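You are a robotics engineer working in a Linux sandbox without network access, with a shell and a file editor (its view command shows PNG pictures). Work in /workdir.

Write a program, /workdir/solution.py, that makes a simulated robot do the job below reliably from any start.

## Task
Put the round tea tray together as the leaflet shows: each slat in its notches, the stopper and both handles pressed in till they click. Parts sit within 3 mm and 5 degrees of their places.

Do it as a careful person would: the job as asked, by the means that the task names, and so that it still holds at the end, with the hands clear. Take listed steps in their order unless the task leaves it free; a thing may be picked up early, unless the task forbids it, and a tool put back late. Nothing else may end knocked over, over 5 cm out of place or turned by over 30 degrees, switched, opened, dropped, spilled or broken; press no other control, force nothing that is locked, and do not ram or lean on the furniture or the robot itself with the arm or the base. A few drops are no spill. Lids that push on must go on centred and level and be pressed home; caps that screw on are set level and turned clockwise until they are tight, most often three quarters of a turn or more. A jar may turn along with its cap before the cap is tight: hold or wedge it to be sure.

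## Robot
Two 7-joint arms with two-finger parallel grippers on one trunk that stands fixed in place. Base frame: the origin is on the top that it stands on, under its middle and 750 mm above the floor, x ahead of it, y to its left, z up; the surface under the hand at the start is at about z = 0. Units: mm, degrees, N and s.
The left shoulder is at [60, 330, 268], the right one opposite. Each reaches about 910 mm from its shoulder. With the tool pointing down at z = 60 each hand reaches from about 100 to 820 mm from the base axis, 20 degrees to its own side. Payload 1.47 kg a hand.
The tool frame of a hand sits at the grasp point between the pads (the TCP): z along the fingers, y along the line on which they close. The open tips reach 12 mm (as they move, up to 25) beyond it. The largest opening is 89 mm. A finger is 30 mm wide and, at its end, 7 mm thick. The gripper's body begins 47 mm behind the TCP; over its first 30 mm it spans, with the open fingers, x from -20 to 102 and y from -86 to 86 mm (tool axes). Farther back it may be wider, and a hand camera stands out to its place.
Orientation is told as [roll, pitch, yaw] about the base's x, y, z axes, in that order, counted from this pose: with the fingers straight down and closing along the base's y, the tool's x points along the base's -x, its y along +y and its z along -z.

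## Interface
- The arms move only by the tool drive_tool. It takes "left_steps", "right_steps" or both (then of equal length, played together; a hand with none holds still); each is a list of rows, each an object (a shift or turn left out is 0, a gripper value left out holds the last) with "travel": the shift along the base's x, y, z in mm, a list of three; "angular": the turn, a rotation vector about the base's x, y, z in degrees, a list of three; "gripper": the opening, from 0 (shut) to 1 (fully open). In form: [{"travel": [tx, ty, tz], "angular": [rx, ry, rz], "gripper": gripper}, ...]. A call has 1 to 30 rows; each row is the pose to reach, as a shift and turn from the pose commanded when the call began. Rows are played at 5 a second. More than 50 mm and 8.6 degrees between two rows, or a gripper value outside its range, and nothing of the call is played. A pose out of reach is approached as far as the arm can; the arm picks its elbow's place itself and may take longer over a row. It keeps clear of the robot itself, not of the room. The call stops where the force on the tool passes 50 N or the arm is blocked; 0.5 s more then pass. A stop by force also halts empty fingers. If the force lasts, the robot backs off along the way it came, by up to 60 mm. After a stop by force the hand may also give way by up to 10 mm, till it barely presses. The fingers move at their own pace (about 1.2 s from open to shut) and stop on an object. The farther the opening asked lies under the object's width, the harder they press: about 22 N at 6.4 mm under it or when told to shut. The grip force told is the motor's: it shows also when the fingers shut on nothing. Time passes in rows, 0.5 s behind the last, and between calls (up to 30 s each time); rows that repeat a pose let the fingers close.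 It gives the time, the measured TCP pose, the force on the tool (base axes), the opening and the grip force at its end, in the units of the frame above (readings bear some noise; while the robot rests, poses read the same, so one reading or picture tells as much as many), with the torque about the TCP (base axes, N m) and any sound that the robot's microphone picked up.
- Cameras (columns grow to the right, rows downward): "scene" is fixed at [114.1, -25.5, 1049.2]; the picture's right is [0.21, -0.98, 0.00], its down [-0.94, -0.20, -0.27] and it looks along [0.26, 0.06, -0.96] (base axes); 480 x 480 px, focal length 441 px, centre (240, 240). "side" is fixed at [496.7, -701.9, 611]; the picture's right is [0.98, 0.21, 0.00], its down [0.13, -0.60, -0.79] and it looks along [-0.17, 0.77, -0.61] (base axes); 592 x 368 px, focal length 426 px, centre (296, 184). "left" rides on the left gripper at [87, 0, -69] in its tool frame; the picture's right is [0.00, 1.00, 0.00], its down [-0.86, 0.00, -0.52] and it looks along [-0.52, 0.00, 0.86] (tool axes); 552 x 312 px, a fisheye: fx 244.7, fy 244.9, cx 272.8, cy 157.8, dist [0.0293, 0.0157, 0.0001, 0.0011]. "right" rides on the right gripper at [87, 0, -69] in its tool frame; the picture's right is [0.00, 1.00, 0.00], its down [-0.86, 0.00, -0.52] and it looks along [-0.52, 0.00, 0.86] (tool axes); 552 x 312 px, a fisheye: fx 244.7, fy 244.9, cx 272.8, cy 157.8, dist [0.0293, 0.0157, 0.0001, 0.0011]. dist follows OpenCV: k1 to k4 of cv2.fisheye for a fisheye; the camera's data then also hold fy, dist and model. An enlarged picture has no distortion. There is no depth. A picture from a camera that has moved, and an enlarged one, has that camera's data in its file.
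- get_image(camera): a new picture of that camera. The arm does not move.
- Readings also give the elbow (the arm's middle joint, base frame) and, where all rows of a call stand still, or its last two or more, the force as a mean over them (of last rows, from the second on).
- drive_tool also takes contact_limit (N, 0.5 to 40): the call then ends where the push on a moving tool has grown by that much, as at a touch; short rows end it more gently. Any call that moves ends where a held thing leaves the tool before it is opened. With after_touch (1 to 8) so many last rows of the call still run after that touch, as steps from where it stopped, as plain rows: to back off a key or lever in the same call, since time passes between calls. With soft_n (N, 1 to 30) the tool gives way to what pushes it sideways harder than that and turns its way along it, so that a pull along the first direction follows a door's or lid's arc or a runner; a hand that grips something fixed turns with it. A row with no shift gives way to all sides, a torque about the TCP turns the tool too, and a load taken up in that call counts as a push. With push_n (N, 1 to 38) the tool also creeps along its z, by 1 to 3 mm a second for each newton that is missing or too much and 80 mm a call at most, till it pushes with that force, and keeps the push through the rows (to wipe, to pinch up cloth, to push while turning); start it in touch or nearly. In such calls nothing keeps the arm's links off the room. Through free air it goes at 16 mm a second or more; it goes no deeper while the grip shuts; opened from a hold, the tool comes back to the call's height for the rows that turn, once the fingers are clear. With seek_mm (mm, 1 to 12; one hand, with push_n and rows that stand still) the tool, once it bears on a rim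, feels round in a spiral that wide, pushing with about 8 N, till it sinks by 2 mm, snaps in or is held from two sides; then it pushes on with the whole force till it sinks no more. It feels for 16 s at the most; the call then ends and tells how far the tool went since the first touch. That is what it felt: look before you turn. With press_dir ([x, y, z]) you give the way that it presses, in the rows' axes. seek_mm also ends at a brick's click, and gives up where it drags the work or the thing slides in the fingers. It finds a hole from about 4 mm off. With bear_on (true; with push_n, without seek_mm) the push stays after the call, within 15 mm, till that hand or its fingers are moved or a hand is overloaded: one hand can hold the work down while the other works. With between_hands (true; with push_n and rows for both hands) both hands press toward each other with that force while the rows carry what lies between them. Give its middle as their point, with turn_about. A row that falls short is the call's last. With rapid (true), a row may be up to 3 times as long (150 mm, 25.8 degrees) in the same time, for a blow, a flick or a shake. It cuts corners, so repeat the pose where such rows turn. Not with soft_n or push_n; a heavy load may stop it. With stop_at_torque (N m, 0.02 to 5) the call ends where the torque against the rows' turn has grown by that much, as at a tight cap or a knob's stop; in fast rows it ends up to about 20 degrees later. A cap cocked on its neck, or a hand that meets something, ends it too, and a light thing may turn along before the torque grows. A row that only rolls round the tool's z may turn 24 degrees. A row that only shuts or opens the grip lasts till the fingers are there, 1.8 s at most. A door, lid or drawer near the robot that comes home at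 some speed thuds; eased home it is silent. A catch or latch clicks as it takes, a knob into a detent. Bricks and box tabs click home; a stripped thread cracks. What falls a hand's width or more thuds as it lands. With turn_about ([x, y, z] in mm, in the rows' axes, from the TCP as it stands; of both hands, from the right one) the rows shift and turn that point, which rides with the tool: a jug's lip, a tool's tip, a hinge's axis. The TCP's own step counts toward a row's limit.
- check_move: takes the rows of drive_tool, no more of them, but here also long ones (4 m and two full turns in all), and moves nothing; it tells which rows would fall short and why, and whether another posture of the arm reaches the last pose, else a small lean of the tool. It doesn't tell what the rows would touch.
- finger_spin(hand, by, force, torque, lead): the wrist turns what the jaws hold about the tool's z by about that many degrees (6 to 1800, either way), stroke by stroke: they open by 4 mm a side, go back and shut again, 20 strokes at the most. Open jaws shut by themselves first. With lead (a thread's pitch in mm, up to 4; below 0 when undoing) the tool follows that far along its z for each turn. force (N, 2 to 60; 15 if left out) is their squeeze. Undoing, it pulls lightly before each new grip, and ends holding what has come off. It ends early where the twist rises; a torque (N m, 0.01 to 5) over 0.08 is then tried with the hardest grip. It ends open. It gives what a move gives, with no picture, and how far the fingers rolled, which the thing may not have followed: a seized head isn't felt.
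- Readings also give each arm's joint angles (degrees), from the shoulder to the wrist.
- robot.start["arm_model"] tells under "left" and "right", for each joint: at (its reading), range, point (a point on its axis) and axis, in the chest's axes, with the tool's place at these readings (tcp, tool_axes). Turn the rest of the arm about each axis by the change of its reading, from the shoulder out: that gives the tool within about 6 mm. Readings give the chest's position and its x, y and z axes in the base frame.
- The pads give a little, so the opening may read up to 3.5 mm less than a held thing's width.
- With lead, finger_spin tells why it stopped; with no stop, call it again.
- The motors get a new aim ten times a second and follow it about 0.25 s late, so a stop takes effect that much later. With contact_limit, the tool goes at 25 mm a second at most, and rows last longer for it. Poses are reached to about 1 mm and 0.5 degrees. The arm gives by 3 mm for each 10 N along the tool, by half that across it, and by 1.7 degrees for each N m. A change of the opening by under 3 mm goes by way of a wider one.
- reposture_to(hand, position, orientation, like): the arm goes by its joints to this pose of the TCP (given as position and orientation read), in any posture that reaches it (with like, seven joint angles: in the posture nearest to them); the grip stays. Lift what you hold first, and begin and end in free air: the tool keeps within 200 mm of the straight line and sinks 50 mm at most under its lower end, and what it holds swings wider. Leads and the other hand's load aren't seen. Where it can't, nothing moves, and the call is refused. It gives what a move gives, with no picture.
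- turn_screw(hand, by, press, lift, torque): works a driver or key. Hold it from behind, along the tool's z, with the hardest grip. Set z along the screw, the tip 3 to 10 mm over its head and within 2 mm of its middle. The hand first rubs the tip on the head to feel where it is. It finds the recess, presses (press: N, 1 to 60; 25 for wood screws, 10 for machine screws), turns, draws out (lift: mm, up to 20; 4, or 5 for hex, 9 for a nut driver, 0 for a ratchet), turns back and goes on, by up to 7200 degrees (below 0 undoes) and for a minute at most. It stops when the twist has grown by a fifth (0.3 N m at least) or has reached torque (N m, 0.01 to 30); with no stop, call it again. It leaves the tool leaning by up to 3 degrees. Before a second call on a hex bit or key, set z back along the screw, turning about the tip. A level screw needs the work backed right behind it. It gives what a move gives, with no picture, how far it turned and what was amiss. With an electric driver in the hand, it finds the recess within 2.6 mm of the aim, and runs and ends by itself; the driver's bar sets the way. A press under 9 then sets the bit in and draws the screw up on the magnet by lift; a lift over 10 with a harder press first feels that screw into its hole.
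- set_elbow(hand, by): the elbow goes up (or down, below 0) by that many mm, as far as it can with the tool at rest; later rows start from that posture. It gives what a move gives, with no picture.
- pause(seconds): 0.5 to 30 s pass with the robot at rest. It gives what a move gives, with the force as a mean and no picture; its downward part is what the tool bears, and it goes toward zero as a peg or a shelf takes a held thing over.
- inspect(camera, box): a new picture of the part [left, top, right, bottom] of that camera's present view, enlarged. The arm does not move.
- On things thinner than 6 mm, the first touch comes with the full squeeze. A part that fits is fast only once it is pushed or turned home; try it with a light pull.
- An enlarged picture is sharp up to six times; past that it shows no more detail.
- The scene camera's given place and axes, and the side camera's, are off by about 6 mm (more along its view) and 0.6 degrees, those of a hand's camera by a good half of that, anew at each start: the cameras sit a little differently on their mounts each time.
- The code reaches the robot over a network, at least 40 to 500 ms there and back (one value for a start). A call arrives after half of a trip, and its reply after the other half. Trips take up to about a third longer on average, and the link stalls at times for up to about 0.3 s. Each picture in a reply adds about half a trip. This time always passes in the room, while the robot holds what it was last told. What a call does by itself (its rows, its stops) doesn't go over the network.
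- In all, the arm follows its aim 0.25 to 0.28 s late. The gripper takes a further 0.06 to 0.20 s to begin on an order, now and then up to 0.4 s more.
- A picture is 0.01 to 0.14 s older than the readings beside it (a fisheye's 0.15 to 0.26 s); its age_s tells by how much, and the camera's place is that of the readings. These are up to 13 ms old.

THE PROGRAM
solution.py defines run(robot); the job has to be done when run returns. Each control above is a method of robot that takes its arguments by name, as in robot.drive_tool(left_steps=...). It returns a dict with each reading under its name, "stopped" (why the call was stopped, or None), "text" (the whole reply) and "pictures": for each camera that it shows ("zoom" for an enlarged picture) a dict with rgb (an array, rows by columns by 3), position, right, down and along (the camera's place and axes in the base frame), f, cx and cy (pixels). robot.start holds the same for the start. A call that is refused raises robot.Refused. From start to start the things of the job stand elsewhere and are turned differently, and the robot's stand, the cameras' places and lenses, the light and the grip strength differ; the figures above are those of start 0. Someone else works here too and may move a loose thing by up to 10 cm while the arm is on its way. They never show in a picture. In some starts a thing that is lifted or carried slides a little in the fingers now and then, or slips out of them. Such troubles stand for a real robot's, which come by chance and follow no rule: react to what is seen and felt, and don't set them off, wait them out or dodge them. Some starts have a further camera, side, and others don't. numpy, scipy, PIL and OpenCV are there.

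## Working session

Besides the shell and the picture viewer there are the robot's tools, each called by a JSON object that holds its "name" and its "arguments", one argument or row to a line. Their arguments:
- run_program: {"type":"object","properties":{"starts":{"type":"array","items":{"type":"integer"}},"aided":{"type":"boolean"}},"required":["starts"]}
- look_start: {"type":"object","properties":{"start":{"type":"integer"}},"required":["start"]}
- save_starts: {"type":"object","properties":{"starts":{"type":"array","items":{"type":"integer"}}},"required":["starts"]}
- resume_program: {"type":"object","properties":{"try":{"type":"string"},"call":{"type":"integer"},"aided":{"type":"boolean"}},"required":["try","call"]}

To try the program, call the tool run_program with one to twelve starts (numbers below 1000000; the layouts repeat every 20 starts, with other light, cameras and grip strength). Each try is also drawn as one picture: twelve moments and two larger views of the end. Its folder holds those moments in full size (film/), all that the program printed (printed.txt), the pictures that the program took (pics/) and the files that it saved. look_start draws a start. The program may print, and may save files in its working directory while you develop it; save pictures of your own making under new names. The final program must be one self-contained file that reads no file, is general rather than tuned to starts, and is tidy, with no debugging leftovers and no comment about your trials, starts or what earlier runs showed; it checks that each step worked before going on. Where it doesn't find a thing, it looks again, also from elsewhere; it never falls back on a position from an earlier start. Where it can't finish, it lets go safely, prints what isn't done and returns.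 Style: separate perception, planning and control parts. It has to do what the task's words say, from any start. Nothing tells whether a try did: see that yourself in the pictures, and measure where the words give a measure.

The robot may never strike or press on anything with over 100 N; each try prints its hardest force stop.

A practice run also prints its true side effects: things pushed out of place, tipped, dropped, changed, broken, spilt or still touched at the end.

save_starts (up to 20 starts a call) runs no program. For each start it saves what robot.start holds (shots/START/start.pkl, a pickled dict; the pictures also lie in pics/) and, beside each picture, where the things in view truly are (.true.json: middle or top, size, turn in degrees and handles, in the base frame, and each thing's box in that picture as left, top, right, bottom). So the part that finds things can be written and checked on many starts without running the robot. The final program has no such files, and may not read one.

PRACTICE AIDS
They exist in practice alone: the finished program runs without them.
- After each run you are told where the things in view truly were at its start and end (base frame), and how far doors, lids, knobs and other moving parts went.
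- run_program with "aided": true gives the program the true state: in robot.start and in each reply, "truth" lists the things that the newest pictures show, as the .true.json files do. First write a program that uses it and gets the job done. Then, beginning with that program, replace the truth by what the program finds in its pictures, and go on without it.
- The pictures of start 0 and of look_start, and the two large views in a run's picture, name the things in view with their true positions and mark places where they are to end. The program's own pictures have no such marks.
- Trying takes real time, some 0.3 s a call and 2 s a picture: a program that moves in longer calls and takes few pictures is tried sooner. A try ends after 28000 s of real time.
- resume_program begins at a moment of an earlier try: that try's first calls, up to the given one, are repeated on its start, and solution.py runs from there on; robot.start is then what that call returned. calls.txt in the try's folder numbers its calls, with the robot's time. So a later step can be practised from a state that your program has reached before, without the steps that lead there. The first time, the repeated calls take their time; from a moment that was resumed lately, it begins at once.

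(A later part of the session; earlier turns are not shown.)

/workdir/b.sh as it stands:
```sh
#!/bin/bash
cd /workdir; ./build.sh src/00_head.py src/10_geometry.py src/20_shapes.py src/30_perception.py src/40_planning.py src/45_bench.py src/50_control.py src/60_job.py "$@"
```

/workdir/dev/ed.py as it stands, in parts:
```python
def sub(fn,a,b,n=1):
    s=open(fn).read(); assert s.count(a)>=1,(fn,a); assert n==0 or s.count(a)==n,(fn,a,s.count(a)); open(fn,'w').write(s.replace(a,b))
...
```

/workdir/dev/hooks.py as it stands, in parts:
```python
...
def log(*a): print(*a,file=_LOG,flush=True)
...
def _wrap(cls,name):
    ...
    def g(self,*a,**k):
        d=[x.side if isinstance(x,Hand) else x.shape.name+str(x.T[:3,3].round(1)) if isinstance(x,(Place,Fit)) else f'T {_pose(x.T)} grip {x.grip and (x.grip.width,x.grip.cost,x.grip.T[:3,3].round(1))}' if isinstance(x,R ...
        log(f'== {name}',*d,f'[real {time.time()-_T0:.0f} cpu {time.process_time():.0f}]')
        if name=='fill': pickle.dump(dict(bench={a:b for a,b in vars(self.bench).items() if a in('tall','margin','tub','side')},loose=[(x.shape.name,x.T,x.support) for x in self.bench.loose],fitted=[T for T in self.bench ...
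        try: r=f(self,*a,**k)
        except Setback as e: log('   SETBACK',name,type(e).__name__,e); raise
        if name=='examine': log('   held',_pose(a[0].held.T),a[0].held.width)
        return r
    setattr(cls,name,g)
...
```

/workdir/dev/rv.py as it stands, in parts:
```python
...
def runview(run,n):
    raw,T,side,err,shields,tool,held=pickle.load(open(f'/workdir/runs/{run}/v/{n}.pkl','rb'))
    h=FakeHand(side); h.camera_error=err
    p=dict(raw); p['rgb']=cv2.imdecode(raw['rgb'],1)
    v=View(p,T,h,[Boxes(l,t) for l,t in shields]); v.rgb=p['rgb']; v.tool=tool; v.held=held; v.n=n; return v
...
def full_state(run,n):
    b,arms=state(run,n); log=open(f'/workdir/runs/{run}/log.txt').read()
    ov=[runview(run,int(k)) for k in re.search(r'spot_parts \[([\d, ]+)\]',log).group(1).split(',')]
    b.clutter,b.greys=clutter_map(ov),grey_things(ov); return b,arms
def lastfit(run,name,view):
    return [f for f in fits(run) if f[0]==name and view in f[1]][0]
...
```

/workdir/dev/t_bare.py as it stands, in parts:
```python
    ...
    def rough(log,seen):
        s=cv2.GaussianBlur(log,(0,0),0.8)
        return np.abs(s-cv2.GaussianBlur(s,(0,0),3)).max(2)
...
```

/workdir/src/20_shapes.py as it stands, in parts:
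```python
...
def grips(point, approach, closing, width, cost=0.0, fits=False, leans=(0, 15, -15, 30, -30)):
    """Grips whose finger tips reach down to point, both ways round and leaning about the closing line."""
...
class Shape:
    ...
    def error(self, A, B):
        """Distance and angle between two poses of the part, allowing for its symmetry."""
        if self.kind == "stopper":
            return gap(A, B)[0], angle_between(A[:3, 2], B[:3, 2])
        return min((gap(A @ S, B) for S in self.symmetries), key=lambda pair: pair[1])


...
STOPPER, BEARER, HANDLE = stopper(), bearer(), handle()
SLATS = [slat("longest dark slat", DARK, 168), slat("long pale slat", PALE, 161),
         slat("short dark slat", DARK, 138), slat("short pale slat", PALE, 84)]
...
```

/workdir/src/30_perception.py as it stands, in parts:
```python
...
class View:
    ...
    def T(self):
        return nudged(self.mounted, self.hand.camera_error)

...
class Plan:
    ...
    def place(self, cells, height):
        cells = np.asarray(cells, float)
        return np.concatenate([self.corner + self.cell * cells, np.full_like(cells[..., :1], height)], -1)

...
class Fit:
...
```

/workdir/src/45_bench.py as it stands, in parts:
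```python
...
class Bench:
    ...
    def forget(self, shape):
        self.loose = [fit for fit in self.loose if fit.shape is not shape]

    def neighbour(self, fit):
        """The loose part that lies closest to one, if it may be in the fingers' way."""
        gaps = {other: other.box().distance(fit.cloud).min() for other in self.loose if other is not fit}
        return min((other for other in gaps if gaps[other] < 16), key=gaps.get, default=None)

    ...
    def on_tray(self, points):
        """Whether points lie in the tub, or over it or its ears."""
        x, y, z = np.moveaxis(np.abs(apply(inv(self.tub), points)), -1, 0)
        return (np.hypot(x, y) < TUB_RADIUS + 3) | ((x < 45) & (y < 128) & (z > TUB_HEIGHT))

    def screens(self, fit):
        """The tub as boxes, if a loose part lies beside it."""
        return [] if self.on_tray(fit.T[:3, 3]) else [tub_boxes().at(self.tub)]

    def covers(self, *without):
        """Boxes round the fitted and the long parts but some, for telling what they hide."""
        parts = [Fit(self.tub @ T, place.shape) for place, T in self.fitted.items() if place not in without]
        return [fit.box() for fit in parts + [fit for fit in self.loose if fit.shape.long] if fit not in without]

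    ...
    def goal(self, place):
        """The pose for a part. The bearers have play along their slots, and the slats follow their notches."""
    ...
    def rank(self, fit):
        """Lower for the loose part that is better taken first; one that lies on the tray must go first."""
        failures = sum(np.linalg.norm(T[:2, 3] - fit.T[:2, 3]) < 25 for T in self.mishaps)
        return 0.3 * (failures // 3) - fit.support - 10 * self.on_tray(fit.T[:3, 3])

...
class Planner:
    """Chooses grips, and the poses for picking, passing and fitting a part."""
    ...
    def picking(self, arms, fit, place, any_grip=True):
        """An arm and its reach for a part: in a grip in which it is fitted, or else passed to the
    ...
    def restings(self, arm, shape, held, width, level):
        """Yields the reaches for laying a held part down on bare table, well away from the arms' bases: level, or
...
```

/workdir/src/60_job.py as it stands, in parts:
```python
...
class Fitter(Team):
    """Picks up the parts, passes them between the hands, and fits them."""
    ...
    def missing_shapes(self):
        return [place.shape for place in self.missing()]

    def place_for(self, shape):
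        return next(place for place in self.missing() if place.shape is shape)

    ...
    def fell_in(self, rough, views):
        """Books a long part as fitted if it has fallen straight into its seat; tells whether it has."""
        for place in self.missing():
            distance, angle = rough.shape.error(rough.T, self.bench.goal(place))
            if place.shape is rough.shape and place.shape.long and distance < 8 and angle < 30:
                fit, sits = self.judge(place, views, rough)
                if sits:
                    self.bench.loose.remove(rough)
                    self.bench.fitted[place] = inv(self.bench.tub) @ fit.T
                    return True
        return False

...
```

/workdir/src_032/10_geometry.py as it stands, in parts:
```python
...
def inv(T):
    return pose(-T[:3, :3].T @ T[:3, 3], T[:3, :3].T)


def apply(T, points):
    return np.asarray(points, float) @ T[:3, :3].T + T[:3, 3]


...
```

```bash
cd /workdir/dev; python - <<'E'
from ed import *
sub(J,'''            distance, angle = rough.shape.error(rough.T, self.bench.goal(place))
''','''            distance, angle = rough.shape.error(rough.T, self.bench.tub @ place.T)
''')
E
cat > t6.py <<'E'
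# exercises the job's bookkeeping on logged states, with a stub robot that replays the nearest logged pictures
from rv import *
import glob
for f in ['50_control','60_job']: exec(compile(open(f'/workdir/src/{f}.py').read(),f,'exec'))
def states(run): return sorted(int(re.search(r'state_(\d+)',f)[1]) for f in glob.glob(f'/workdir/runs/{run}/state_*'))
def fitter(run,n):
    b,arms=full_state(run,n); F=Fitter.__new__(Fitter); F.bench,F.places=b,b.places; return F,b,arms
run='032_start937'; F,b,arms=fitter(run,[n for n in states(run) if n<470][-1])
print([s.name for s in F.missing_shapes()])
views=[runview(run,n) for n in(499,501)]; f=lastfit(run,'measure_part',499); fit=Fit(f[3],SLATS[3]); b.loose.append(fit)
print('fell in',F.fell_in(fit,views),len(b.fitted),[T[:3,3].round(1) for T in b.fitted.values()][-1])
run='032_start911'; F,b,arms=fitter(run,states(run)[0]); b.forget(STOPPER)
f=lastfit(run,'measure_part',96); fit=Fit(f[3],STOPPER); b.loose.append(fit)
print(F.fell_in(fit,[]),b.neighbour(fit).shape.name,[o.shape.name for o in b.loose if b.neighbour(o)],len(b.covers(fit)),len(b.covers()),b.rank(fit),b.on_tray(fit.T[:3,3]),b.screens(fit))
nb=b.neighbour(fit); print(Planner(b,nb).picking(arms,nb,F.place_for(nb.shape))[1].grip)
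P=Planner(b)
for g in STOPPER.grips:
    if g.cost>6 and g.T[2,2]<0: print([len(list(P.restings(arms[0],STOPPER,inv(g.T),g.width,level=l))) for l in(True,False)]); break
for sh in(BEARER,HANDLE,SLATS[0]):
    g=sh.grips[0]; r=list(P.restings(arms[0],sh,inv(g.T),g.width,level=True)); print(sh.name,len(r),apply(r[0].T@inv(g.T),sh.skin)[:,2].min().round(1))
E
python t6.py; cd ..; ./b.sh dev/hooks.py; sed -n '/def spot_on_tray/,/^class Fitter/p' src/60_job.py
```

```text
['short pale slat', 'short pale slat', 'handle', 'handle']
fell in True 9 [70.   1.2 36.3]
False bearer ['bearer', 'bearer', 'stopper'] 9 9 0.0 False [<env.Boxes object at 0x7f7d5965e430>]
Grip(T=array([[-1.  ,  0.  ,  0.  , 15.  ],
       [ 0.  ,  1.  ,  0.  ,  0.  ],
       [ 0.  ,  0.  , -1.  , 22.57],
       [ 0.  ,  0.  ,  0.  ,  1.  ]]), width=8, cost=0.5625, fits=True)
[10, 16]
bearer 16 0.0
handle 16 0.0
longest dark slat 16 0.0
2569 solution.py
    def spot_on_tray(self, shape):
        """Looks for a part that has fallen on the tray."""
        bench, views = self.bench, self.find_tub(self.hands[0], 3)
        for view in views:
            view.shields += [fit.box() for fit in bench.fitted_parts() if fit.shape.coloured_like(shape)]
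        for found in spot_parts(views, [shape], bench.on_tray, bench.solids(), level=TUB_HEIGHT + 7):
            bench.loose = [fit for fit in bench.loose if fit.shape is not shape or not bench.on_tray(fit.T[:3, 3])]
            bench.loose.append(found)

    def spot_parts_again(self, missing, shift):
        """Surveys the table anew for the missing parts that were not yet measured from close by,
        and looks on the tray for the first of them."""
        bench, overview = self.bench, [views[0] for views in self.survey(shift)]
        if overview:
            bench.loose, bench.greys = [fit for fit in bench.loose if fit.measured], grey_things(overview)
            wanted = list((Counter(missing) - Counter(fit.shape for fit in bench.loose)).elements())
            bench.loose += spot_parts(overview, wanted, bench.may_hold_parts, bench.solids())
        if bench.fitted:
            self.spot_on_tray(missing[0])

    def close_views(self, fit):
        """Two pictures of a loose part, if possible from where the tub hides little of it."""
        def hidden(eye):
            return any(screen.hides(apply(fit.T, fit.shape.outline), eye).mean() > 0.25 for screen in screens)

        views = []
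        for screens, hand in itertools.product((self.bench.screens(fit), []), self.nearest(fit.T[:3, 3])):
            views = self.views(hand, surroundings(fit, 22), 166 + 0.4 * fit.shape.size[0], 2, views, hidden=hidden)
        return views

    def measure(self, rough, missing):
        """Books a loose part as close pictures show it; returns it, or None if it is not there, and the pictures."""
        bench, views = self.bench, self.close_views(rough)
        fit = measure_part(rough, views, bench.covers(rough) + bench.screens(rough), missing, bench.solids())
        bench.loose = [other for other in bench.loose if other is not rough] + [fit] * (fit is not None)
        if fit is None and rough.measured and bench.on_tray(rough.T[:3, 3]):
            self.spot_on_tray(rough.shape)
        return fit, views

    def find_part(self, shape, missing):
        """A closely measured part of a shape, with its pictures; missing lists all shapes not yet fitted."""
        bench, shifts = self.bench, list(STATION_SHIFTS)
        for _ in range(12):
            known = [fit for fit in bench.loose if fit.shape is shape]
            if not known and len(shifts) < len(STATION_SHIFTS):
                known = [fit for fit in bench.loose if not fit.measured and fit.shape.resembles(shape)]
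            if known:
                rough = min(known, key=lambda fit: bench.rank(fit) + abs(fit.shape.size[0] - shape.size[0]) / 50)
                fit, views = self.measure(rough, missing)
                if fit and fit.shape is shape:
                    return fit, views
            elif shifts:
                self.spot_parts_again(missing, shifts.pop(0))
        for fit in bench.loose:
            fit.measured = False
        raise Lost("it was not found")


class Fitter(Team):
```

```bash
cd /workdir; python - <<'E'
s=open('dev/hooks.py').read()
s=s.replace("        except Setback as e: log('   SETBACK',name,type(e).__name__,e); raise\n","        except Setback as e: log('   SETBACK',name,type(e).__name__,e); raise\n        except Exception: log(traceback.format_exc()); raise\n")
open('dev/hooks.py','w').write(s)
E
./b.sh dev/hooks.py; python -c "import solution"
```

```text
2570 solution.py
```

{"name": "run_program", "arguments": {
  "starts": [721,723,725,727,728,729,731,732,733,734,735,737]
}}

```text
start 721: the program ran to its end; ended at 754 s after 434 calls; force stops 0; side effects: none; picture: runs/034_start721/film.png
truly, at the start (base frame, mm): longest dark slat middle [317.0, 230.0, 20.0], turned 0.0 degrees; long pale slat middle [439.0, 324.0, 7.0], turned 1.0 degrees; long pale slat middle [317.0, 288.0, 20.0], turned 0.0 degrees; short dark slat middle [317.0, 201.0, 20.0], turned 0.0 degrees; short dark slat middle [319.0, 164.0, 20.0], turned 7.0 degrees; short pale slat middle [276.0, 383.0, 17.0], turned -15.0 degrees; short pale slat middle [553.0, 203.0, 7.0], turned 70.0 degrees; notched bearer middle [416.0, -227.0, 12.0], turned 90.0 degrees; notched bearer middle [302.0, -206.0, 20.0], turned 0.0 degrees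; brass handle middle [342.0, -248.0, 31.0], turned -90.0 degrees; brass handle middle [196.0, -355.0, 22.0], turned -132.0 degrees; red drain stopper middle [167.0, -209.0, 9.0], turned 61.0 degrees; kettle lid middle [506.0, -172.0, 207.0], turned to 80.0 degrees (shut 0.0, open 80.0); bottle cap middle [700.0, 473.0, 174.0], turned -52.0 degrees; kettle lid button middle [502.0, -195.0, 148.0], slid to -0.0 (shut 0.0, open 3.0); earbud case lid middle [432.0, 446.0, 20.0], turned to -0.0 degrees (shut 0.0, open 100.0)
truly, at the end (base frame, mm): longest dark slat middle [302.0, -1.0, 35.0], turned -90.0 degrees; long pale slat middle [280.0, 0.0, 35.0], turned -90.0 degrees; long pale slat middle [325.0, -1.0, 35.0], turned -90.0 degrees; short dark slat middle [348.0, -1.0, 35.0], turned -90.0 degrees; short dark slat middle [257.0, 0.0, 35.0], turned -90.0 degrees; short pale slat middle [233.0, 0.0, 35.0], turned -90.0 degrees; short pale slat middle [371.0, 0.0, 35.0], turned -90.0 degrees; notched bearer middle [302.0, 26.0, 22.0], turned 180.0 degrees; notched bearer middle [302.0, -27.0, 22.0], turned 0.0 degrees; brass handle middle [301.0, -106.0, 55.0], turned -90.0 degrees; brass handle middle [302.0, 106.0, 55.0], turned -90.0 degrees; red drain stopper middle [302.0, 0.0, 15.0], turned 43.0 degrees; kettle lid middle [506.0, -172.0, 207.0], turned to 80.0 degrees (shut 0.0, open 80.0); kettle lid button middle [502.0, -195.0, 148.0], slid to -0.0 (shut 0.0, open 3.0); mobile phone middle [293.0, 407.0, 5.0], turned -77.0 degrees; bearer board middle [302.0, -232.0, 9.0], turned -90.0 degrees
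truly, parts that move: kettle lid turns from 0 (shut) to 80 (open) degrees: 80 at the start, 80 to 80 on the way, 80 at the end; kettle lid button slides from 0 (shut) to 3 (open) mm: -0 at the start, -0 to -0 on the way, -0 at the end; earbud case lid turns from 0 (shut) to 100 (open) degrees: -0 at the start, -0 to -0 on the way, -0 at the end; kettle switch turns from 0 (shut) to 14 (open) degrees: 0 at the start, 0 to 0 on the way, 0 at the end
The tray is put together.
leant: 0 calls 433 real 1044 cpu 39

start 723: the program ran to its end; ended at 1685 s after 630 calls; force stops 0; side effects: none; picture: runs/034_start723/film.png
truly, at the start (base frame, mm): longest dark slat middle [484.0, 262.0, 7.0], turned 87.0 degrees; long pale slat middle [267.0, 172.0, 20.0], turned 0.0 degrees; long pale slat middle [226.0, 319.0, 13.0], turned 13.0 degrees; short dark slat middle [267.0, 201.0, 20.0], turned 0.0 degrees; short dark slat middle [267.0, 259.0, 20.0], turned 0.0 degrees; short pale slat middle [417.0, 191.0, 18.0], turned -148.0 degrees; short pale slat middle [403.0, 296.0, 15.0], turned 179.0 degrees; notched bearer middle [258.0, -164.0, 20.0], turned 1.0 degrees; notched bearer middle [259.0, -200.0, 20.0], turned 1.0 degrees; brass handle middle [300.0, -241.0, 31.0], turned -89.0 degrees; brass handle middle [318.0, -272.0, 30.0], turned -87.0 degrees; red drain stopper middle [151.0, -248.0, 11.0], turned -159.0 degrees; kettle lid middle [456.0, -172.0, 207.0], turned to 80.0 degrees (shut 0.0, open 80.0); kettle lid button middle [452.0, -195.0, 148.0], slid to -0.0 (shut 0.0, open 3.0); electric kettle middle [461.0, -140.0, 74.0], turned -99.0 degrees; stoneware cup middle [419.0, -13.0, 35.0], turned 111.0 degrees
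truly, at the end (base frame, mm): longest dark slat middle [253.0, -1.0, 35.0], turned 90.0 degrees; long pale slat middle [230.0, 0.0, 35.0], turned -90.0 degrees; long pale slat middle [275.0, -1.0, 35.0], turned -90.0 degrees; short dark slat middle [206.0, -1.0, 35.0], turned -90.0 degrees; short dark slat middle [299.0, 0.0, 35.0], turned 90.0 degrees; short pale slat middle [427.0, -300.0, 7.0], turned -180.0 degrees; short pale slat middle [327.0, 120.0, 7.0], turned -180.0 degrees; notched bearer middle [253.0, 26.0, 22.0], turned 0.0 degrees; notched bearer middle [253.0, -26.0, 22.0], turned 0.0 degrees; brass handle middle [300.0, -241.0, 31.0], turned -89.0 degrees; brass handle middle [318.0, -272.0, 30.0], turned -87.0 degrees; red drain stopper middle [252.0, 0.0, 15.0], turned 17.0 degrees; kettle lid middle [456.0, -172.0, 207.0], turned to 80.0 degrees (shut 0.0, open 80.0); kettle lid button middle [452.0, -195.0, 148.0], slid to -0.0 (shut 0.0, open 3.0); mobile phone middle [263.0, 379.0, 5.0], turned -84.0 degrees; earbud case lid middle [382.0, 446.0, 20.0], turned to -0.0 degrees (shut 0.0, open 100.0)
truly, parts that move: kettle lid turns from 0 (shut) to 80 (open) degrees: 80 at the start, 80 to 80 on the way, 80 at the end; kettle lid button slides from 0 (shut) to 3 (open) mm: -0 at the start, -0 to -0 on the way, -0 at the end; earbud case lid turns from 0 (shut) to 100 (open) degrees: -0 at the start, -0 to -0 on the way, -0 at the end; kettle switch turns from 0 (shut) to 14 (open) degrees: 0 at the start, 0 to 0 on the way, 0 at the end
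short pale slat: it cannot be fitted from this grip
short pale slat: it cannot be fitted from this grip
short pale slat: it cannot be fitted from this grip
short pale slat: it cannot be fitted from this grip
short pale slat: it cannot be fitted from this grip
short pale slat: it cannot be fitted from this grip
short pale slat: it cannot be fitted from this grip
short pale slat: it cannot be fitted from this grip
short pale slat: it cannot be fitted from this grip
short pale slat: it cannot be fitted from this grip
short pale slat: it cannot be fitted from this grip
short pale slat: it cannot be fitted from this grip
short pale slat: it cannot be fitted from this grip
short pale slat: it cannot be fitted from this grip
short pale slat: it cannot be fitted from this grip
short pale slat: it cannot be fitted from this grip
Not fitted: short pale slat, short pale slat, handle, handle
leant: 0 calls 630 real 3989 cpu 1815

start 725: the program ran to its end; ended at 1156 s after 658 calls; force stops 0; side effects: none; picture: runs/034_start725/film.png
truly, at the start (base frame, mm): longest dark slat middle [267.0, 280.0, 20.0], turned 0.0 degrees; long pale slat middle [267.0, 222.0, 20.0], turned 0.0 degrees; long pale slat middle [267.0, 338.0, 20.0], turned 0.0 degrees; short dark slat middle [267.0, 251.0, 20.0], turned 0.0 degrees; short dark slat middle [221.0, 438.0, 17.0], turned -30.0 degrees; short pale slat middle [388.0, 253.0, 20.0], turned -117.0 degrees; short pale slat middle [480.0, 237.0, 12.0], turned 118.0 degrees; notched bearer middle [230.0, -116.0, 20.0], turned 9.0 degrees; notched bearer middle [170.0, -177.0, 20.0], turned -172.0 degrees; brass handle middle [225.0, -260.0, 10.0], turned -39.0 degrees; brass handle middle [181.0,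 -311.0, 22.0], turned 39.0 degrees; red drain stopper middle [323.0, -281.0, 11.0], turned -53.0 degrees; kettle lid middle [456.0, -122.0, 207.0], turned to 80.0 degrees (shut 0.0, open 80.0); kettle lid button middle [452.0, -145.0, 148.0], slid to -0.0 (shut 0.0, open 3.0); bottle cap middle [650.0, 523.0, 174.0], turned -52.0 degrees; electric kettle middle [461.0, -90.0, 74.0], turned -99.0 degrees
truly, at the end (base frame, mm): longest dark slat middle [252.0, 50.0, 35.0], turned -89.0 degrees; long pale slat middle [229.0, 49.0, 35.0], turned -89.0 degrees; long pale slat middle [274.0, 50.0, 35.0], turned -89.0 degrees; short dark slat middle [205.0, 49.0, 35.0], turned -89.0 degrees; short dark slat middle [297.0, 50.0, 35.0], turned -89.0 degrees; short pale slat middle [182.0, 49.0, 35.0], turned 91.0 degrees; short pale slat middle [320.0, 51.0, 35.0], turned 91.0 degrees; notched bearer middle [252.0, 24.0, 22.0], turned 0.0 degrees; notched bearer middle [251.0, 76.0, 22.0], turned -180.0 degrees; brass handle middle [252.0, -56.0, 55.0], turned -91.0 degrees; brass handle middle [252.0, 156.0, 55.0], turned 90.0 degrees; red drain stopper middle [252.0, 50.0, 15.0], turned 169.0 degrees; kettle lid middle [456.0, -122.0, 207.0], turned to 80.0 degrees (shut 0.0, open 80.0); kettle lid button middle [452.0, -145.0, 148.0], slid to -0.0 (shut 0.0, open 3.0); slat board middle [312.0, 280.0, 7.0], turned -90.0 degrees; cleaning cloth middle [345.0, -410.0, 5.0]
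truly, parts that move: kettle lid turns from 0 (shut) to 80 (open) degrees: 80 at the start, 80 to 80 on the way, 80 at the end; kettle lid button slides from 0 (shut) to 3 (open) mm: -0 at the start, -0 to -0 on the way, -0 at the end; earbud case lid turns from 0 (shut) to 100 (open) degrees: -0 at the start, -0 to -0 on the way, -0 at the end; kettle switch turns from 0 (shut) to 14 (open) degrees: 0 at the start, 0 to 0 on the way, 0 at the end
longest dark slat: it was not found
longest dark slat: it has moved
longest dark slat: it has moved
short pale slat: it cannot be fitted from this grip
The tray is put together.
leant: 0 calls 658 real 1696 cpu 74

start 727: the program ran to its end; ended at 1209 s after 785 calls; force stops 0; side effects: none; picture: runs/034_start727/film.png
truly, at the start (base frame, mm): longest dark slat middle [317.0, 330.0, 20.0], turned 0.0 degrees; long pale slat middle [183.0, 312.0, 7.0], turned -97.0 degrees; long pale slat middle [317.0, 388.0, 20.0], turned 0.0 degrees; short dark slat middle [210.0, 448.0, 7.0], turned -2.0 degrees; short dark slat middle [317.0, 359.0, 20.0], turned 0.0 degrees; short pale slat middle [494.0, 362.0, 19.0], turned -157.0 degrees; short pale slat middle [519.0, 300.0, 15.0], turned -172.0 degrees; notched bearer middle [250.0, -41.0, 12.0], turned -1.0 degrees; notched bearer middle [317.0, -118.0, 20.0], turned 4.0 degrees; brass handle middle [222.0, -205.0, 9.0], turned -148.0 degrees; brass handle middle [391.0, -194.0, 30.0], turned 97.0 degrees; red drain stopper middle [305.0, -194.0, 19.0], turned -53.0 degrees; kettle lid middle [506.0, -72.0, 207.0], turned to 80.0 degrees (shut 0.0, open 80.0); kettle lid button middle [502.0, -95.0, 148.0], slid to -0.0 (shut 0.0, open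 3.0); electric kettle middle [511.0, -40.0, 74.0], turned -99.0 degrees; stoneware cup middle [469.0, 87.0, 35.0], turned 111.0 degrees
truly, at the end (base frame, mm): longest dark slat middle [301.0, 100.0, 35.0], turned -89.0 degrees; long pale slat middle [278.0, 99.0, 35.0], turned 91.0 degrees; long pale slat middle [323.0, 99.0, 35.0], turned -89.0 degrees; short dark slat middle [347.0, 99.0, 35.0], turned 91.0 degrees; short dark slat middle [255.0, 99.0, 35.0], turned -89.0 degrees; short pale slat middle [232.0, 99.0, 35.0], turned 91.0 degrees; short pale slat middle [370.0, 99.0, 35.0], turned 90.0 degrees; notched bearer middle [301.0, 74.0, 22.0], turned 1.0 degrees; notched bearer middle [300.0, 125.0, 22.0], turned 0.0 degrees; brass handle middle [302.0, -6.0, 55.0], turned -90.0 degrees; brass handle middle [302.0, 206.0, 55.0], turned 90.0 degrees; red drain stopper middle [302.0, 100.0, 15.0], turned -26.0 degrees; slat board middle [362.0, 330.0, 7.0], turned -90.0 degrees; cleaning cloth middle [395.0, -361.0, 5.0]; kettle lid middle [506.0, -72.0, 207.0], turned to 80.0 degrees (shut 0.0, open 80.0); kettle lid button middle [502.0, -95.0, 148.0], slid to -0.0 (shut 0.0, open 3.0)
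truly, parts that move: kettle lid turns from 0 (shut) to 80 (open) degrees: 80 at the start, 80 to 80 on the way, 80 at the end; kettle lid button slides from 0 (shut) to 3 (open) mm: -0 at the start, -0 to -0 on the way, -0 at the end; earbud case lid turns from 0 (shut) to 100 (open) degrees: -0 at the start, -0 to -0 on the way, -0 at the end; kettle switch turns from 0 (shut) to 14 (open) degrees: 0 at the start, 0 to 0 on the way, 0 at the end
longest dark slat: it slipped out of the fingers
longest dark slat: it was not found
longest dark slat: it has moved
longest dark slat: it has moved
longest dark slat: it has moved
longest dark slat: the fingers did not close on it as they should
longest dark slat: it has moved
longest dark slat: it slipped out of the fingers
The tray is put together.
leant: 0 calls 784 real 1789 cpu 110

start 728: the program ran to its end; ended at 773 s after 511 calls; force stops 0; side effects: none; picture: runs/034_start728/film.png
truly, at the start (base frame, mm): longest dark slat middle [317.0, 230.0, 20.0], turned 0.0 degrees; long pale slat middle [317.0, 172.0, 20.0], turned 0.0 degrees; long pale slat middle [317.0, 288.0, 20.0], turned 0.0 degrees; short dark slat middle [317.0, 201.0, 20.0], turned 0.0 degrees; short dark slat middle [317.0, 259.0, 20.0], turned 0.0 degrees; short pale slat middle [466.0, 326.0, 7.0], turned 176.0 degrees; short pale slat middle [290.0, 412.0, 17.0], turned 83.0 degrees; notched bearer middle [312.0, -164.0, 20.0], turned 0.0 degrees; notched bearer middle [312.0, -200.0, 20.0], turned 0.0 degrees; brass handle middle [223.0, -242.0, 11.0], turned 37.0 degrees; brass handle middle [501.0, -306.0, 22.0], turned -98.0 degrees; red drain stopper middle [389.0, -341.0, 11.0], turned 6.0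 degrees; kettle lid middle [506.0, -172.0, 207.0], turned to 80.0 degrees (shut 0.0, open 80.0); earbud case lid middle [432.0, 446.0, 20.0], turned to -0.0 degrees (shut 0.0, open 100.0); stoneware cup middle [469.0, -13.0, 35.0], turned 111.0 degrees; stoneware cup middle [469.0, 75.0, 35.0], turned 44.0 degrees
truly, at the end (base frame, mm): longest dark slat middle [303.0, -1.0, 35.0], turned -91.0 degrees; long pale slat middle [280.0, 1.0, 35.0], turned -91.0 degrees; long pale slat middle [325.0, -1.0, 35.0], turned -91.0 degrees; short dark slat middle [257.0, 0.0, 35.0], turned -91.0 degrees; short dark slat middle [349.0, 0.0, 35.0], turned -91.0 degrees; short pale slat middle [372.0, 1.0, 35.0], turned 89.0 degrees; short pale slat middle [234.0, 1.0, 35.0], turned 89.0 degrees; notched bearer middle [302.0, -26.0, 22.0], turned 0.0 degrees; notched bearer middle [303.0, 26.0, 22.0], turned 0.0 degrees; brass handle middle [302.0, -106.0, 55.0], turned 89.0 degrees; brass handle middle [302.0, 106.0, 55.0], turned -90.0 degrees; red drain stopper middle [302.0, 0.0, 15.0], turned 106.0 degrees; kettle lid middle [506.0, -172.0, 207.0], turned to 80.0 degrees (shut 0.0, open 80.0); kettle lid button middle [502.0, -195.0, 148.0], slid to -0.0 (shut 0.0, open 3.0); mobile phone middle [295.0, 417.0, 5.0], turned -108.0 degrees; bearer board middle [312.0, -226.0, 9.0], turned -90.0 degrees
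truly, parts that move: kettle lid turns from 0 (shut) to 80 (open) degrees: 80 at the start, 80 to 80 on the way, 80 at the end; earbud case lid turns from 0 (shut) to 100 (open) degrees: -0 at the start, -0 to -0 on the way, -0 at the end; kettle lid button slides from 0 (shut) to 3 (open) mm: -0 at the start, -0 to -0 on the way, -0 at the end; kettle switch turns from 0 (shut) to 14 (open) degrees: 0 at the start, 0 to 0 on the way, 0 at the end
longest dark slat: it slipped out of the fingers
handle: it cannot be fitted from this grip
The tray is put together.
leant: 0 calls 511 real 1213 cpu 49

start 729: the program ran to its end; ended at 702 s after 434 calls; force stops 0; side effects: none; picture: runs/034_start729/film.png
truly, at the start (base frame, mm): longest dark slat middle [316.0, 185.0, 20.0], turned -1.0 degrees; long pale slat middle [315.0, 127.0, 20.0], turned -1.0 degrees; long pale slat middle [229.0, 290.0, 19.0], turned 141.0 degrees; short dark slat middle [316.0, 156.0, 20.0], turned -1.0 degrees; short dark slat middle [316.0, 214.0, 20.0], turned -1.0 degrees; short pale slat middle [343.0, 373.0, 13.0], turned 11.0 degrees; short pale slat middle [566.0, 171.0, 7.0], turned 123.0 degrees; notched bearer middle [287.0, -301.0, 20.0], turned 94.0 degrees; notched bearer middle [201.0, -345.0, 12.0], turned -77.0 degrees; brass handle middle [389.0, -327.0, 30.0], turned -170.0 degrees; brass handle middle [512.0, -332.0, 22.0], turned 5.0 degrees; red drain stopper middle [385.0, -256.0, 19.0], turned 6.0 degrees; kettle lid middle [506.0, -222.0, 207.0], turned to 80.0 degrees (shut 0.0, open 80.0); kettle lid button middle [502.0, -245.0, 148.0], slid to -0.0 (shut 0.0, open 3.0); slat board middle [361.0, 184.0, 7.0], turned -91.0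 degrees; electric kettle middle [511.0, -190.0, 74.0], turned -99.0 degrees
truly, at the end (base frame, mm): longest dark slat middle [300.0, -51.0, 35.0], turned -89.0 degrees; long pale slat middle [278.0, -51.0, 35.0], turned -89.0 degrees; long pale slat middle [323.0, -50.0, 35.0], turned 91.0 degrees; short dark slat middle [255.0, -51.0, 35.0], turned -90.0 degrees; short dark slat middle [346.0, -50.0, 35.0], turned -89.0 degrees; short pale slat middle [232.0, -51.0, 35.0], turned -90.0 degrees; short pale slat middle [370.0, -50.0, 35.0], turned -90.0 degrees; notched bearer middle [301.0, -77.0, 22.0], turned 0.0 degrees; notched bearer middle [300.0, -25.0, 22.0], turned -180.0 degrees; brass handle middle [301.0, 55.0, 55.0], turned -90.0 degrees; brass handle middle [301.0, -157.0, 55.0], turned 91.0 degrees; red drain stopper middle [301.0, -51.0, 15.0], turned -59.0 degrees; kettle lid middle [506.0, -222.0, 207.0], turned to 80.0 degrees (shut 0.0, open 80.0); kettle lid button middle [502.0, -245.0, 148.0], slid to -0.0 (shut 0.0, open 3.0); bearer board middle [299.0, -281.0, 9.0], turned -85.0 degrees; mobile phone middle [229.0, 364.0, 5.0], turned -71.0 degrees
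truly, parts that move: kettle lid turns from 0 (shut) to 80 (open) degrees: 80 at the start, 80 to 80 on the way, 80 at the end; kettle lid button slides from 0 (shut) to 3 (open) mm: -0 at the start, -0 to -0 on the way, -0 at the end; kettle switch turns from 0 (shut) to 14 (open) degrees: 0 at the start, 0 to 0 on the way, 0 at the end; earbud case lid turns from 0 (shut) to 100 (open) degrees: -0 at the start, -0 to -0 on the way, -0 at the end
handle: it met something above its place
The tray is put together.
leant: 0 calls 434 real 995 cpu 37

start 731: the program ran to its end; ended at 649 s after 438 calls; force stops 0; side effects: none; picture: runs/034_start731/film.png
truly, at the start (base frame, mm): longest dark slat middle [304.0, 240.0, 20.0], turned -2.0 degrees; long pale slat middle [302.0, 182.0, 20.0], turned -2.0 degrees; long pale slat middle [232.0, 360.0, 17.0], turned 51.0 degrees; short dark slat middle [422.0, 321.0, 13.0], turned 167.0 degrees; short dark slat middle [323.0, 341.0, 17.0], turned -84.0 degrees; short pale slat middle [434.0, 235.0, 20.0], turned -92.0 degrees; short pale slat middle [497.0, 205.0, 15.0], turned -157.0 degrees; notched bearer middle [283.0, -167.0, 20.0], turned -4.0 degrees; notched bearer middle [281.0, -203.0, 20.0], turned -4.0 degrees; brass handle middle [220.0, -391.0, 22.0], turned 80.0 degrees; brass handle middle [450.0, -260.0, 22.0], turned 81.0 degrees; red drain stopper middle [334.0, -342.0, 9.0], turned 1.0 degrees; kettle lid middle [506.0, -172.0, 207.0], turned to 80.0 degrees (shut 0.0, open 80.0); kettle lid button middle [502.0, -195.0, 148.0], slid to -0.0 (shut 0.0, open 3.0); bottle cap middle [700.0, 473.0, 174.0], turned -52.0 degrees; electric kettle middle [511.0, -140.0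, 74.0], turned -99.0 degrees
truly, at the end (base frame, mm): longest dark slat middle [301.0, -1.0, 35.0], turned -90.0 degrees; long pale slat middle [324.0, -1.0, 35.0], turned -90.0 degrees; long pale slat middle [279.0, -1.0, 35.0], turned -90.0 degrees; short dark slat middle [347.0, 1.0, 35.0], turned 90.0 degrees; short dark slat middle [255.0, 0.0, 35.0], turned -90.0 degrees; short pale slat middle [232.0, 0.0, 35.0], turned -90.0 degrees; short pale slat middle [370.0, -1.0, 35.0], turned 90.0 degrees; notched bearer middle [301.0, 26.0, 22.0], turned 0.0 degrees; notched bearer middle [301.0, -26.0, 22.0], turned 0.0 degrees; brass handle middle [302.0, 106.0, 55.0], turned 91.0 degrees; brass handle middle [301.0, -106.0, 55.0], turned 91.0 degrees; red drain stopper middle [302.0, 0.0, 15.0], turned 27.0 degrees; kettle lid middle [506.0, -172.0, 207.0], turned to 80.0 degrees (shut 0.0, open 80.0); kettle lid button middle [502.0, -195.0, 148.0], slid to -0.0 (shut 0.0, open 3.0); mobile phone middle [305.0, 389.0, 5.0], turned -86.0 degrees; slat board middle [349.0, 238.0, 7.0], turned -92.0 degrees
truly, parts that move: kettle lid turns from 0 (shut) to 80 (open) degrees: 80 at the start, 80 to 80 on the way, 80 at the end; kettle lid button slides from 0 (shut) to 3 (open) mm: -0 at the start, -0 to -0 on the way, -0 at the end; earbud case lid turns from 0 (shut) to 100 (open) degrees: -0 at the start, -0 to -0 on the way, -0 at the end; kettle switch turns from 0 (shut) to 14 (open) degrees: 0 at the start, 0 to 0 on the way, 0 at the end
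short dark slat: it sits otherwise in the fingers than planned
The tray is put together.
leant: 0 calls 438 real 988 cpu 38

start 732: the program ran to its end; ended at 1032 s after 663 calls; force stops 0; side effects: none; picture: runs/034_start732/film.png
truly, at the start (base frame, mm): longest dark slat middle [267.0, 280.0, 20.0], turned 0.0 degrees; long pale slat middle [266.0, 214.0, 20.0], turned 167.0 degrees; long pale slat middle [267.0, 338.0, 20.0], turned 0.0 degrees; short dark slat middle [321.0, 399.0, 17.0], turned -148.0 degrees; short dark slat middle [267.0, 309.0, 20.0], turned 0.0 degrees; short pale slat middle [510.0, 231.0, 7.0], turned 164.0 degrees; short pale slat middle [444.0, 372.0, 7.0], turned 178.0 degrees; notched bearer middle [247.0, -109.0, 20.0], turned 1.0 degrees; notched bearer middle [210.0, -175.0, 18.0], turned 0.0 degrees; brass handle middle [352.0, -198.0, 10.0], turned 10.0 degrees; brass handle middle [154.0, -309.0, 22.0], turned 47.0 degrees; red drain stopper middle [157.0, -239.0, 19.0], turned 8.0 degrees; kettle lid button middle [452.0, -145.0, 148.0], slid to -0.0 (shut 0.0, open 3.0); kettle lid middle [456.0, -122.0, 207.0], turned to 80.0 degrees (shut 0.0, open 80.0); leather tray middle [584.0, -511.0, 11.0], turned -89.0 degrees; kettle switch middle [451.0, -151.0, 16.0], turned to 0.0 degrees (shut 0.0, open 14.0)
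truly, at the end (base frame, mm): longest dark slat middle [252.0, 50.0, 35.0], turned -89.0 degrees; long pale slat middle [229.0, 50.0, 35.0], turned 91.0 degrees; long pale slat middle [274.0, 49.0, 35.0], turned -89.0 degrees; short dark slat middle [206.0, 48.0, 35.0], turned 91.0 degrees; short dark slat middle [297.0, 49.0, 35.0], turned -89.0 degrees; short pale slat middle [320.0, 50.0, 35.0], turned -88.0 degrees; short pale slat middle [182.0, 50.0, 35.0], turned 91.0 degrees; notched bearer middle [252.0, 23.0, 22.0], turned 0.0 degrees; notched bearer middle [251.0, 75.0, 22.0], turned -180.0 degrees; brass handle middle [252.0, 156.0, 55.0], turned 90.0 degrees; brass handle middle [252.0, -56.0, 55.0], turned 90.0 degrees; red drain stopper middle [252.0, 50.0, 15.0], turned -28.0 degrees; kettle lid middle [456.0, -122.0, 207.0], turned to 80.0 degrees (shut 0.0, open 80.0); kettle lid button middle [452.0, -145.0, 148.0], slid to -0.0 (shut 0.0, open 3.0); slat board middle [312.0, 280.0, 7.0], turned -90.0 degrees; cleaning cloth middle [345.0, -411.0, 5.0]
truly, parts that move: kettle lid button slides from 0 (shut) to 3 (open) mm: -0 at the start, -0 to -0 on the way, -0 at the end; kettle lid turns from 0 (shut) to 80 (open) degrees: 80 at the start, 80 to 80 on the way, 80 at the end; kettle switch turns from 0 (shut) to 14 (open) degrees: 0 at the start, 0 to 0 on the way, 0 at the end; earbud case lid turns from 0 (shut) to 100 (open) degrees: -0 at the start, -0 to -0 on the way, -0 at the end
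handle: it is caught on something
handle: it cannot be fitted from this grip
handle: it cannot be fitted from this grip
The tray is put together.
leant: 0 calls 659 real 1583 cpu 69

start 733: the program ran to its end; ended at 738 s after 492 calls; force stops 0; side effects: none; picture: runs/034_start733/film.png
truly, at the start (base frame, mm): longest dark slat middle [162.0, 182.0, 15.0], turned 179.0 degrees; long pale slat middle [267.0, 122.0, 20.0], turned 0.0 degrees; long pale slat middle [327.0, 299.0, 7.0], turned -176.0 degrees; short dark slat middle [248.0, 368.0, 17.0], turned 22.0 degrees; short dark slat middle [267.0, 209.0, 20.0], turned 0.0 degrees; short pale slat middle [485.0, 183.0, 7.0], turned 103.0 degrees; short pale slat middle [364.0, 178.0, 15.0], turned -95.0 degrees; notched bearer middle [213.0, -186.0, 9.0], turned -14.0 degrees; notched bearer middle [160.0, -412.0, 17.0], turned 86.0 degrees; brass handle middle [422.0, -336.0, 22.0], turned 9.0 degrees; brass handle middle [328.0, -359.0, 27.0], turned 37.0 degrees; red drain stopper middle [285.0, -285.0, 19.0], turned 121.0 degrees; kettle lid middle [456.0, -222.0, 207.0], turned to 80.0 degrees (shut 0.0, open 80.0); kettle lid button middle [452.0, -245.0, 148.0], slid to -0.0 (shut 0.0, open 3.0); stoneware cup middle [418.0, -63.0, 35.0], turned 111.0 degrees; stoneware cup middle [419.0, 25.0, 35.0], turned 44.0 degrees
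truly, at the end (base frame, mm): longest dark slat middle [251.0, -49.0, 35.0], turned 90.0 degrees; long pale slat middle [227.0, -50.0, 35.0], turned -90.0 degrees; long pale slat middle [273.0, -51.0, 35.0], turned 90.0 degrees; short dark slat middle [205.0, -50.0, 35.0], turned -90.0 degrees; short dark slat middle [296.0, -51.0, 35.0], turned -90.0 degrees; short pale slat middle [182.0, -51.0, 35.0], turned 90.0 degrees; short pale slat middle [320.0, -51.0, 35.0], turned -90.0 degrees; notched bearer middle [251.0, -77.0, 22.0], turned 0.0 degrees; notched bearer middle [251.0, -25.0, 22.0], turned 180.0 degrees; brass handle middle [252.0, 55.0, 55.0], turned 90.0 degrees; brass handle middle [251.0, -157.0, 55.0], turned 90.0 degrees; red drain stopper middle [251.0, -51.0, 15.0], turned -179.0 degrees; kettle lid middle [456.0, -222.0, 207.0], turned to 80.0 degrees (shut 0.0, open 80.0); kettle lid button middle [452.0, -245.0, 148.0], slid to -0.0 (shut 0.0, open 3.0); earbud case lid middle [382.0, 396.0, 20.0], turned to -0.0 degrees (shut 0.0, open 100.0); bearer board middle [252.0, -282.0, 9.0], turned -90.0 degrees
truly, parts that move: kettle lid turns from 0 (shut) to 80 (open) degrees: 80 at the start, 80 to 80 on the way, 80 at the end; kettle lid button slides from 0 (shut) to 3 (open) mm: -0 at the start, -0 to -0 on the way, -0 at the end; earbud case lid turns from 0 (shut) to 100 (open) degrees: -0 at the start, -0 to -0 on the way, -0 at the end; kettle switch turns from 0 (shut) to 14 (open) degrees: 0 at the start, 0 to 0 on the way, 0 at the end
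The tray is put together.
leant: 0 calls 492 real 1112 cpu 44

start 734: the program ran to its end; ended at 974 s after 511 calls; force stops 0; side effects: none; picture: runs/034_start734/film.png
truly, at the start (base frame, mm): longest dark slat middle [477.0, 283.0, 7.0], turned -91.0 degrees; long pale slat middle [267.0, 222.0, 20.0], turned 0.0 degrees; long pale slat middle [267.0, 338.0, 20.0], turned 0.0 degrees; short dark slat middle [267.0, 251.0, 20.0], turned 0.0 degrees; short dark slat middle [255.0, 398.0, 16.0], turned -29.0 degrees; short pale slat middle [397.0, 280.0, 20.0], turned -90.0 degrees; short pale slat middle [437.0, 280.0, 20.0], turned -90.0 degrees; notched bearer middle [267.0, -111.0, 21.0], turned 8.0 degrees; notched bearer middle [252.0, -156.0, 20.0], turned 0.0 degrees; brass handle middle [272.0, -271.0, 22.0], turned 97.0 degrees; brass handle middle [194.0, -254.0, 13.0], turned 110.0 degrees; red drain stopper middle [354.0, -244.0, 11.0], turned 71.0 degrees; kettle lid middle [456.0, -122.0, 207.0], turned to 80.0 degrees (shut 0.0, open 80.0); kettle lid button middle [452.0, -145.0, 148.0], slid to -0.0 (shut 0.0, open 3.0); electric kettle middle [461.0, -90.0, 74.0], turned -99.0 degrees; slat board middle [312.0, 280.0, 7.0], turned -90.0 degrees
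truly, at the end (base frame, mm): longest dark slat middle [253.0, 50.0, 35.0], turned -89.0 degrees; long pale slat middle [276.0, 50.0, 35.0], turned -89.0 degrees; long pale slat middle [230.0, 50.0, 35.0], turned -89.0 degrees; short dark slat middle [298.0, 49.0, 35.0], turned -89.0 degrees; short dark slat middle [207.0, 50.0, 35.0], turned -89.0 degrees; short pale slat middle [322.0, 49.0, 35.0], turned -89.0 degrees; short pale slat middle [184.0, 50.0, 35.0], turned -89.0 degrees; notched bearer middle [252.0, 76.0, 22.0], turned 0.0 degrees; notched bearer middle [253.0, 24.0, 22.0], turned 0.0 degrees; brass handle middle [252.0, 156.0, 55.0], turned 90.0 degrees; brass handle middle [252.0, -56.0, 55.0], turned 89.0 degrees; red drain stopper middle [252.0, 50.0, 15.0], turned 22.0 degrees; kettle lid middle [456.0, -122.0, 207.0], turned to 80.0 degrees (shut 0.0, open 80.0); kettle lid button middle [452.0, -145.0, 148.0], slid to -0.0 (shut 0.0, open 3.0); slat board middle [312.0, 280.0, 7.0], turned -90.0 degrees; cleaning cloth middle [345.0, -411.0, 5.0]
truly, parts that move: kettle lid turns from 0 (shut) to 80 (open) degrees: 80 at the start, 80 to 80 on the way, 80 at the end; kettle lid button slides from 0 (shut) to 3 (open) mm: -0 at the start, -0 to -0 on the way, -0 at the end; kettle switch turns from 0 (shut) to 14 (open) degrees: 0 at the start, 0 to 0 on the way, 0 at the end; earbud case lid turns from 0 (shut) to 100 (open) degrees: -0 at the start, -0 to -0 on the way, -0 at the end
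handle: the fingers met something on the way down
handle: it cannot be fitted from this grip
The tray is put together.
leant: 0 calls 511 real 1371 cpu 48

start 735: the program ran to its end; ended at 760 s after 450 calls; force stops 0; side effects: none; picture: runs/034_start735/film.png
truly, at the start (base frame, mm): longest dark slat middle [317.0, 180.0, 20.0], turned 0.0 degrees; long pale slat middle [248.0, 111.0, 18.0], turned 21.0 degrees; long pale slat middle [221.0, 290.0, 13.0], turned 124.0 degrees; short dark slat middle [375.0, 301.0, 18.0], turned -107.0 degrees; short dark slat middle [317.0, 209.0, 20.0], turned 0.0 degrees; short pale slat middle [548.0, 184.0, 7.0], turned 93.0 degrees; short pale slat middle [446.0, 268.0, 14.0], turned 115.0 degrees; notched bearer middle [296.0, -203.0, 20.0], turned -2.0 degrees; notched bearer middle [295.0, -239.0, 20.0], turned -2.0 degrees; brass handle middle [302.0, -279.0, 30.0], turned -73.0 degrees; brass handle middle [184.0, -276.0, 10.0], turned -180.0 degrees; red drain stopper middle [435.0, -321.0, 11.0], turned 117.0 degrees; kettle lid middle [506.0, -222.0, 207.0], turned to 80.0 degrees (shut 0.0, open 80.0); kettle lid button middle [502.0, -245.0, 148.0], slid to -0.0 (shut 0.0, open 3.0); stoneware cup middle [468.0, -63.0, 35.0], turned 111.0 degrees; earbud case lid middle [432.0, 396.0, 20.0], turned to -0.0 degrees (shut 0.0, open 100.0)
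truly, at the end (base frame, mm): longest dark slat middle [301.0, -50.0, 35.0], turned -90.0 degrees; long pale slat middle [323.0, -51.0, 35.0], turned -90.0 degrees; long pale slat middle [277.0, -50.0, 35.0], turned 90.0 degrees; short dark slat middle [255.0, -51.0, 35.0], turned 90.0 degrees; short dark slat middle [347.0, -50.0, 35.0], turned -90.0 degrees; short pale slat middle [232.0, -51.0, 35.0], turned 90.0 degrees; short pale slat middle [370.0, -52.0, 35.0], turned 90.0 degrees; notched bearer middle [301.0, -76.0, 22.0], turned 0.0 degrees; notched bearer middle [301.0, -24.0, 22.0], turned 0.0 degrees; brass handle middle [302.0, 56.0, 55.0], turned -90.0 degrees; brass handle middle [301.0, -156.0, 55.0], turned -91.0 degrees; red drain stopper middle [302.0, -50.0, 15.0], turned 163.0 degrees; kettle lid middle [506.0, -222.0, 207.0], turned to 80.0 degrees (shut 0.0, open 80.0); kettle lid button middle [502.0, -245.0, 148.0], slid to -0.0 (shut 0.0, open 3.0); mobile phone middle [313.0, 329.0, 5.0], turned -84.0 degrees; bearer board middle [295.0, -265.0, 9.0], turned -92.0 degrees
truly, parts that move: kettle lid turns from 0 (shut) to 80 (open) degrees: 80 at the start, 80 to 80 on the way, 80 at the end; kettle lid button slides from 0 (shut) to 3 (open) mm: -0 at the start, -0 to -0 on the way, -0 at the end; earbud case lid turns from 0 (shut) to 100 (open) degrees: -0 at the start, -0 to -0 on the way, -0 at the end; kettle switch turns from 0 (shut) to 14 (open) degrees: 0 at the start, 0 to 0 on the way, 0 at the end
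handle: it cannot be fitted from this grip
The tray is put together.
leant: 0 calls 450 real 1083 cpu 41

start 737: the program ran to its end; ended at 874 s after 509 calls; force stops 0; side effects: none; picture: runs/034_start737/film.png
truly, at the start (base frame, mm): longest dark slat middle [317.0, 180.0, 20.0], turned 0.0 degrees; long pale slat middle [265.0, 65.0, 7.0], turned -6.0 degrees; long pale slat middle [317.0, 238.0, 20.0], turned 0.0 degrees; short dark slat middle [543.0, 243.0, 7.0], turned -103.0 degrees; short dark slat middle [317.0, 209.0, 20.0], turned 0.0 degrees; short pale slat middle [379.0, 300.0, 12.0], turned 120.0 degrees; short pale slat middle [302.0, 300.0, 17.0], turned -71.0 degrees; notched bearer middle [302.0, -220.0, 20.0], turned 0.0 degrees; notched bearer middle [332.0, -194.0, 12.0], turned 177.0 degrees; brass handle middle [236.0, -291.0, 30.0], turned 88.0 degrees; brass handle middle [420.0, -337.0, 10.0], turned 124.0 degrees; red drain stopper middle [219.0, -408.0, 11.0], turned 79.0 degrees; kettle lid middle [506.0, -222.0, 207.0], turned to 80.0 degrees (shut 0.0, open 80.0); earbud case lid middle [432.0, 396.0, 20.0], turned to -0.0 degrees (shut 0.0, open 100.0); stoneware cup middle [468.0, -63.0, 35.0], turned 111.0 degrees; earbud case middle [432.0, 396.0, 7.0], turned -66.0 degrees
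truly, at the end (base frame, mm): longest dark slat middle [303.0, -51.0, 35.0], turned -90.0 degrees; long pale slat middle [280.0, -51.0, 35.0], turned -90.0 degrees; long pale slat middle [325.0, -51.0, 35.0], turned -90.0 degrees; short dark slat middle [348.0, -51.0, 35.0], turned 90.0 degrees; short dark slat middle [257.0, -50.0, 35.0], turned -89.0 degrees; short pale slat middle [371.0, -51.0, 35.0], turned 90.0 degrees; short pale slat middle [233.0, -50.0, 35.0], turned -90.0 degrees; notched bearer middle [303.0, -24.0, 22.0], turned 0.0 degrees; notched bearer middle [303.0, -76.0, 22.0], turned -180.0 degrees; brass handle middle [301.0, -156.0, 55.0], turned 91.0 degrees; brass handle middle [301.0, 56.0, 55.0], turned 90.0 degrees; red drain stopper middle [301.0, -50.0, 15.0], turned -34.0 degrees; kettle lid middle [506.0, -222.0, 207.0], turned to 80.0 degrees (shut 0.0, open 80.0); kettle lid button middle [502.0, -245.0, 148.0], slid to -0.0 (shut 0.0, open 3.0); mobile phone middle [280.0, 332.0, 5.0], turned -89.0 degrees; bearer board middle [302.0, -282.0, 9.0], turned -90.0 degrees
truly, parts that move: kettle lid turns from 0 (shut) to 80 (open) degrees: 80 at the start, 80 to 80 on the way, 80 at the end; earbud case lid turns from 0 (shut) to 100 (open) degrees: -0 at the start, -0 to -0 on the way, -0 at the end; kettle lid button slides from 0 (shut) to 3 (open) mm: -0 at the start, -0 to -0 on the way, -0 at the end; kettle switch turns from 0 (shut) to 14 (open) degrees: 0 at the start, 0 to 0 on the way, 0 at the end
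The tray is put together.
leant: 0 calls 509 real 1237 cpu 48
```

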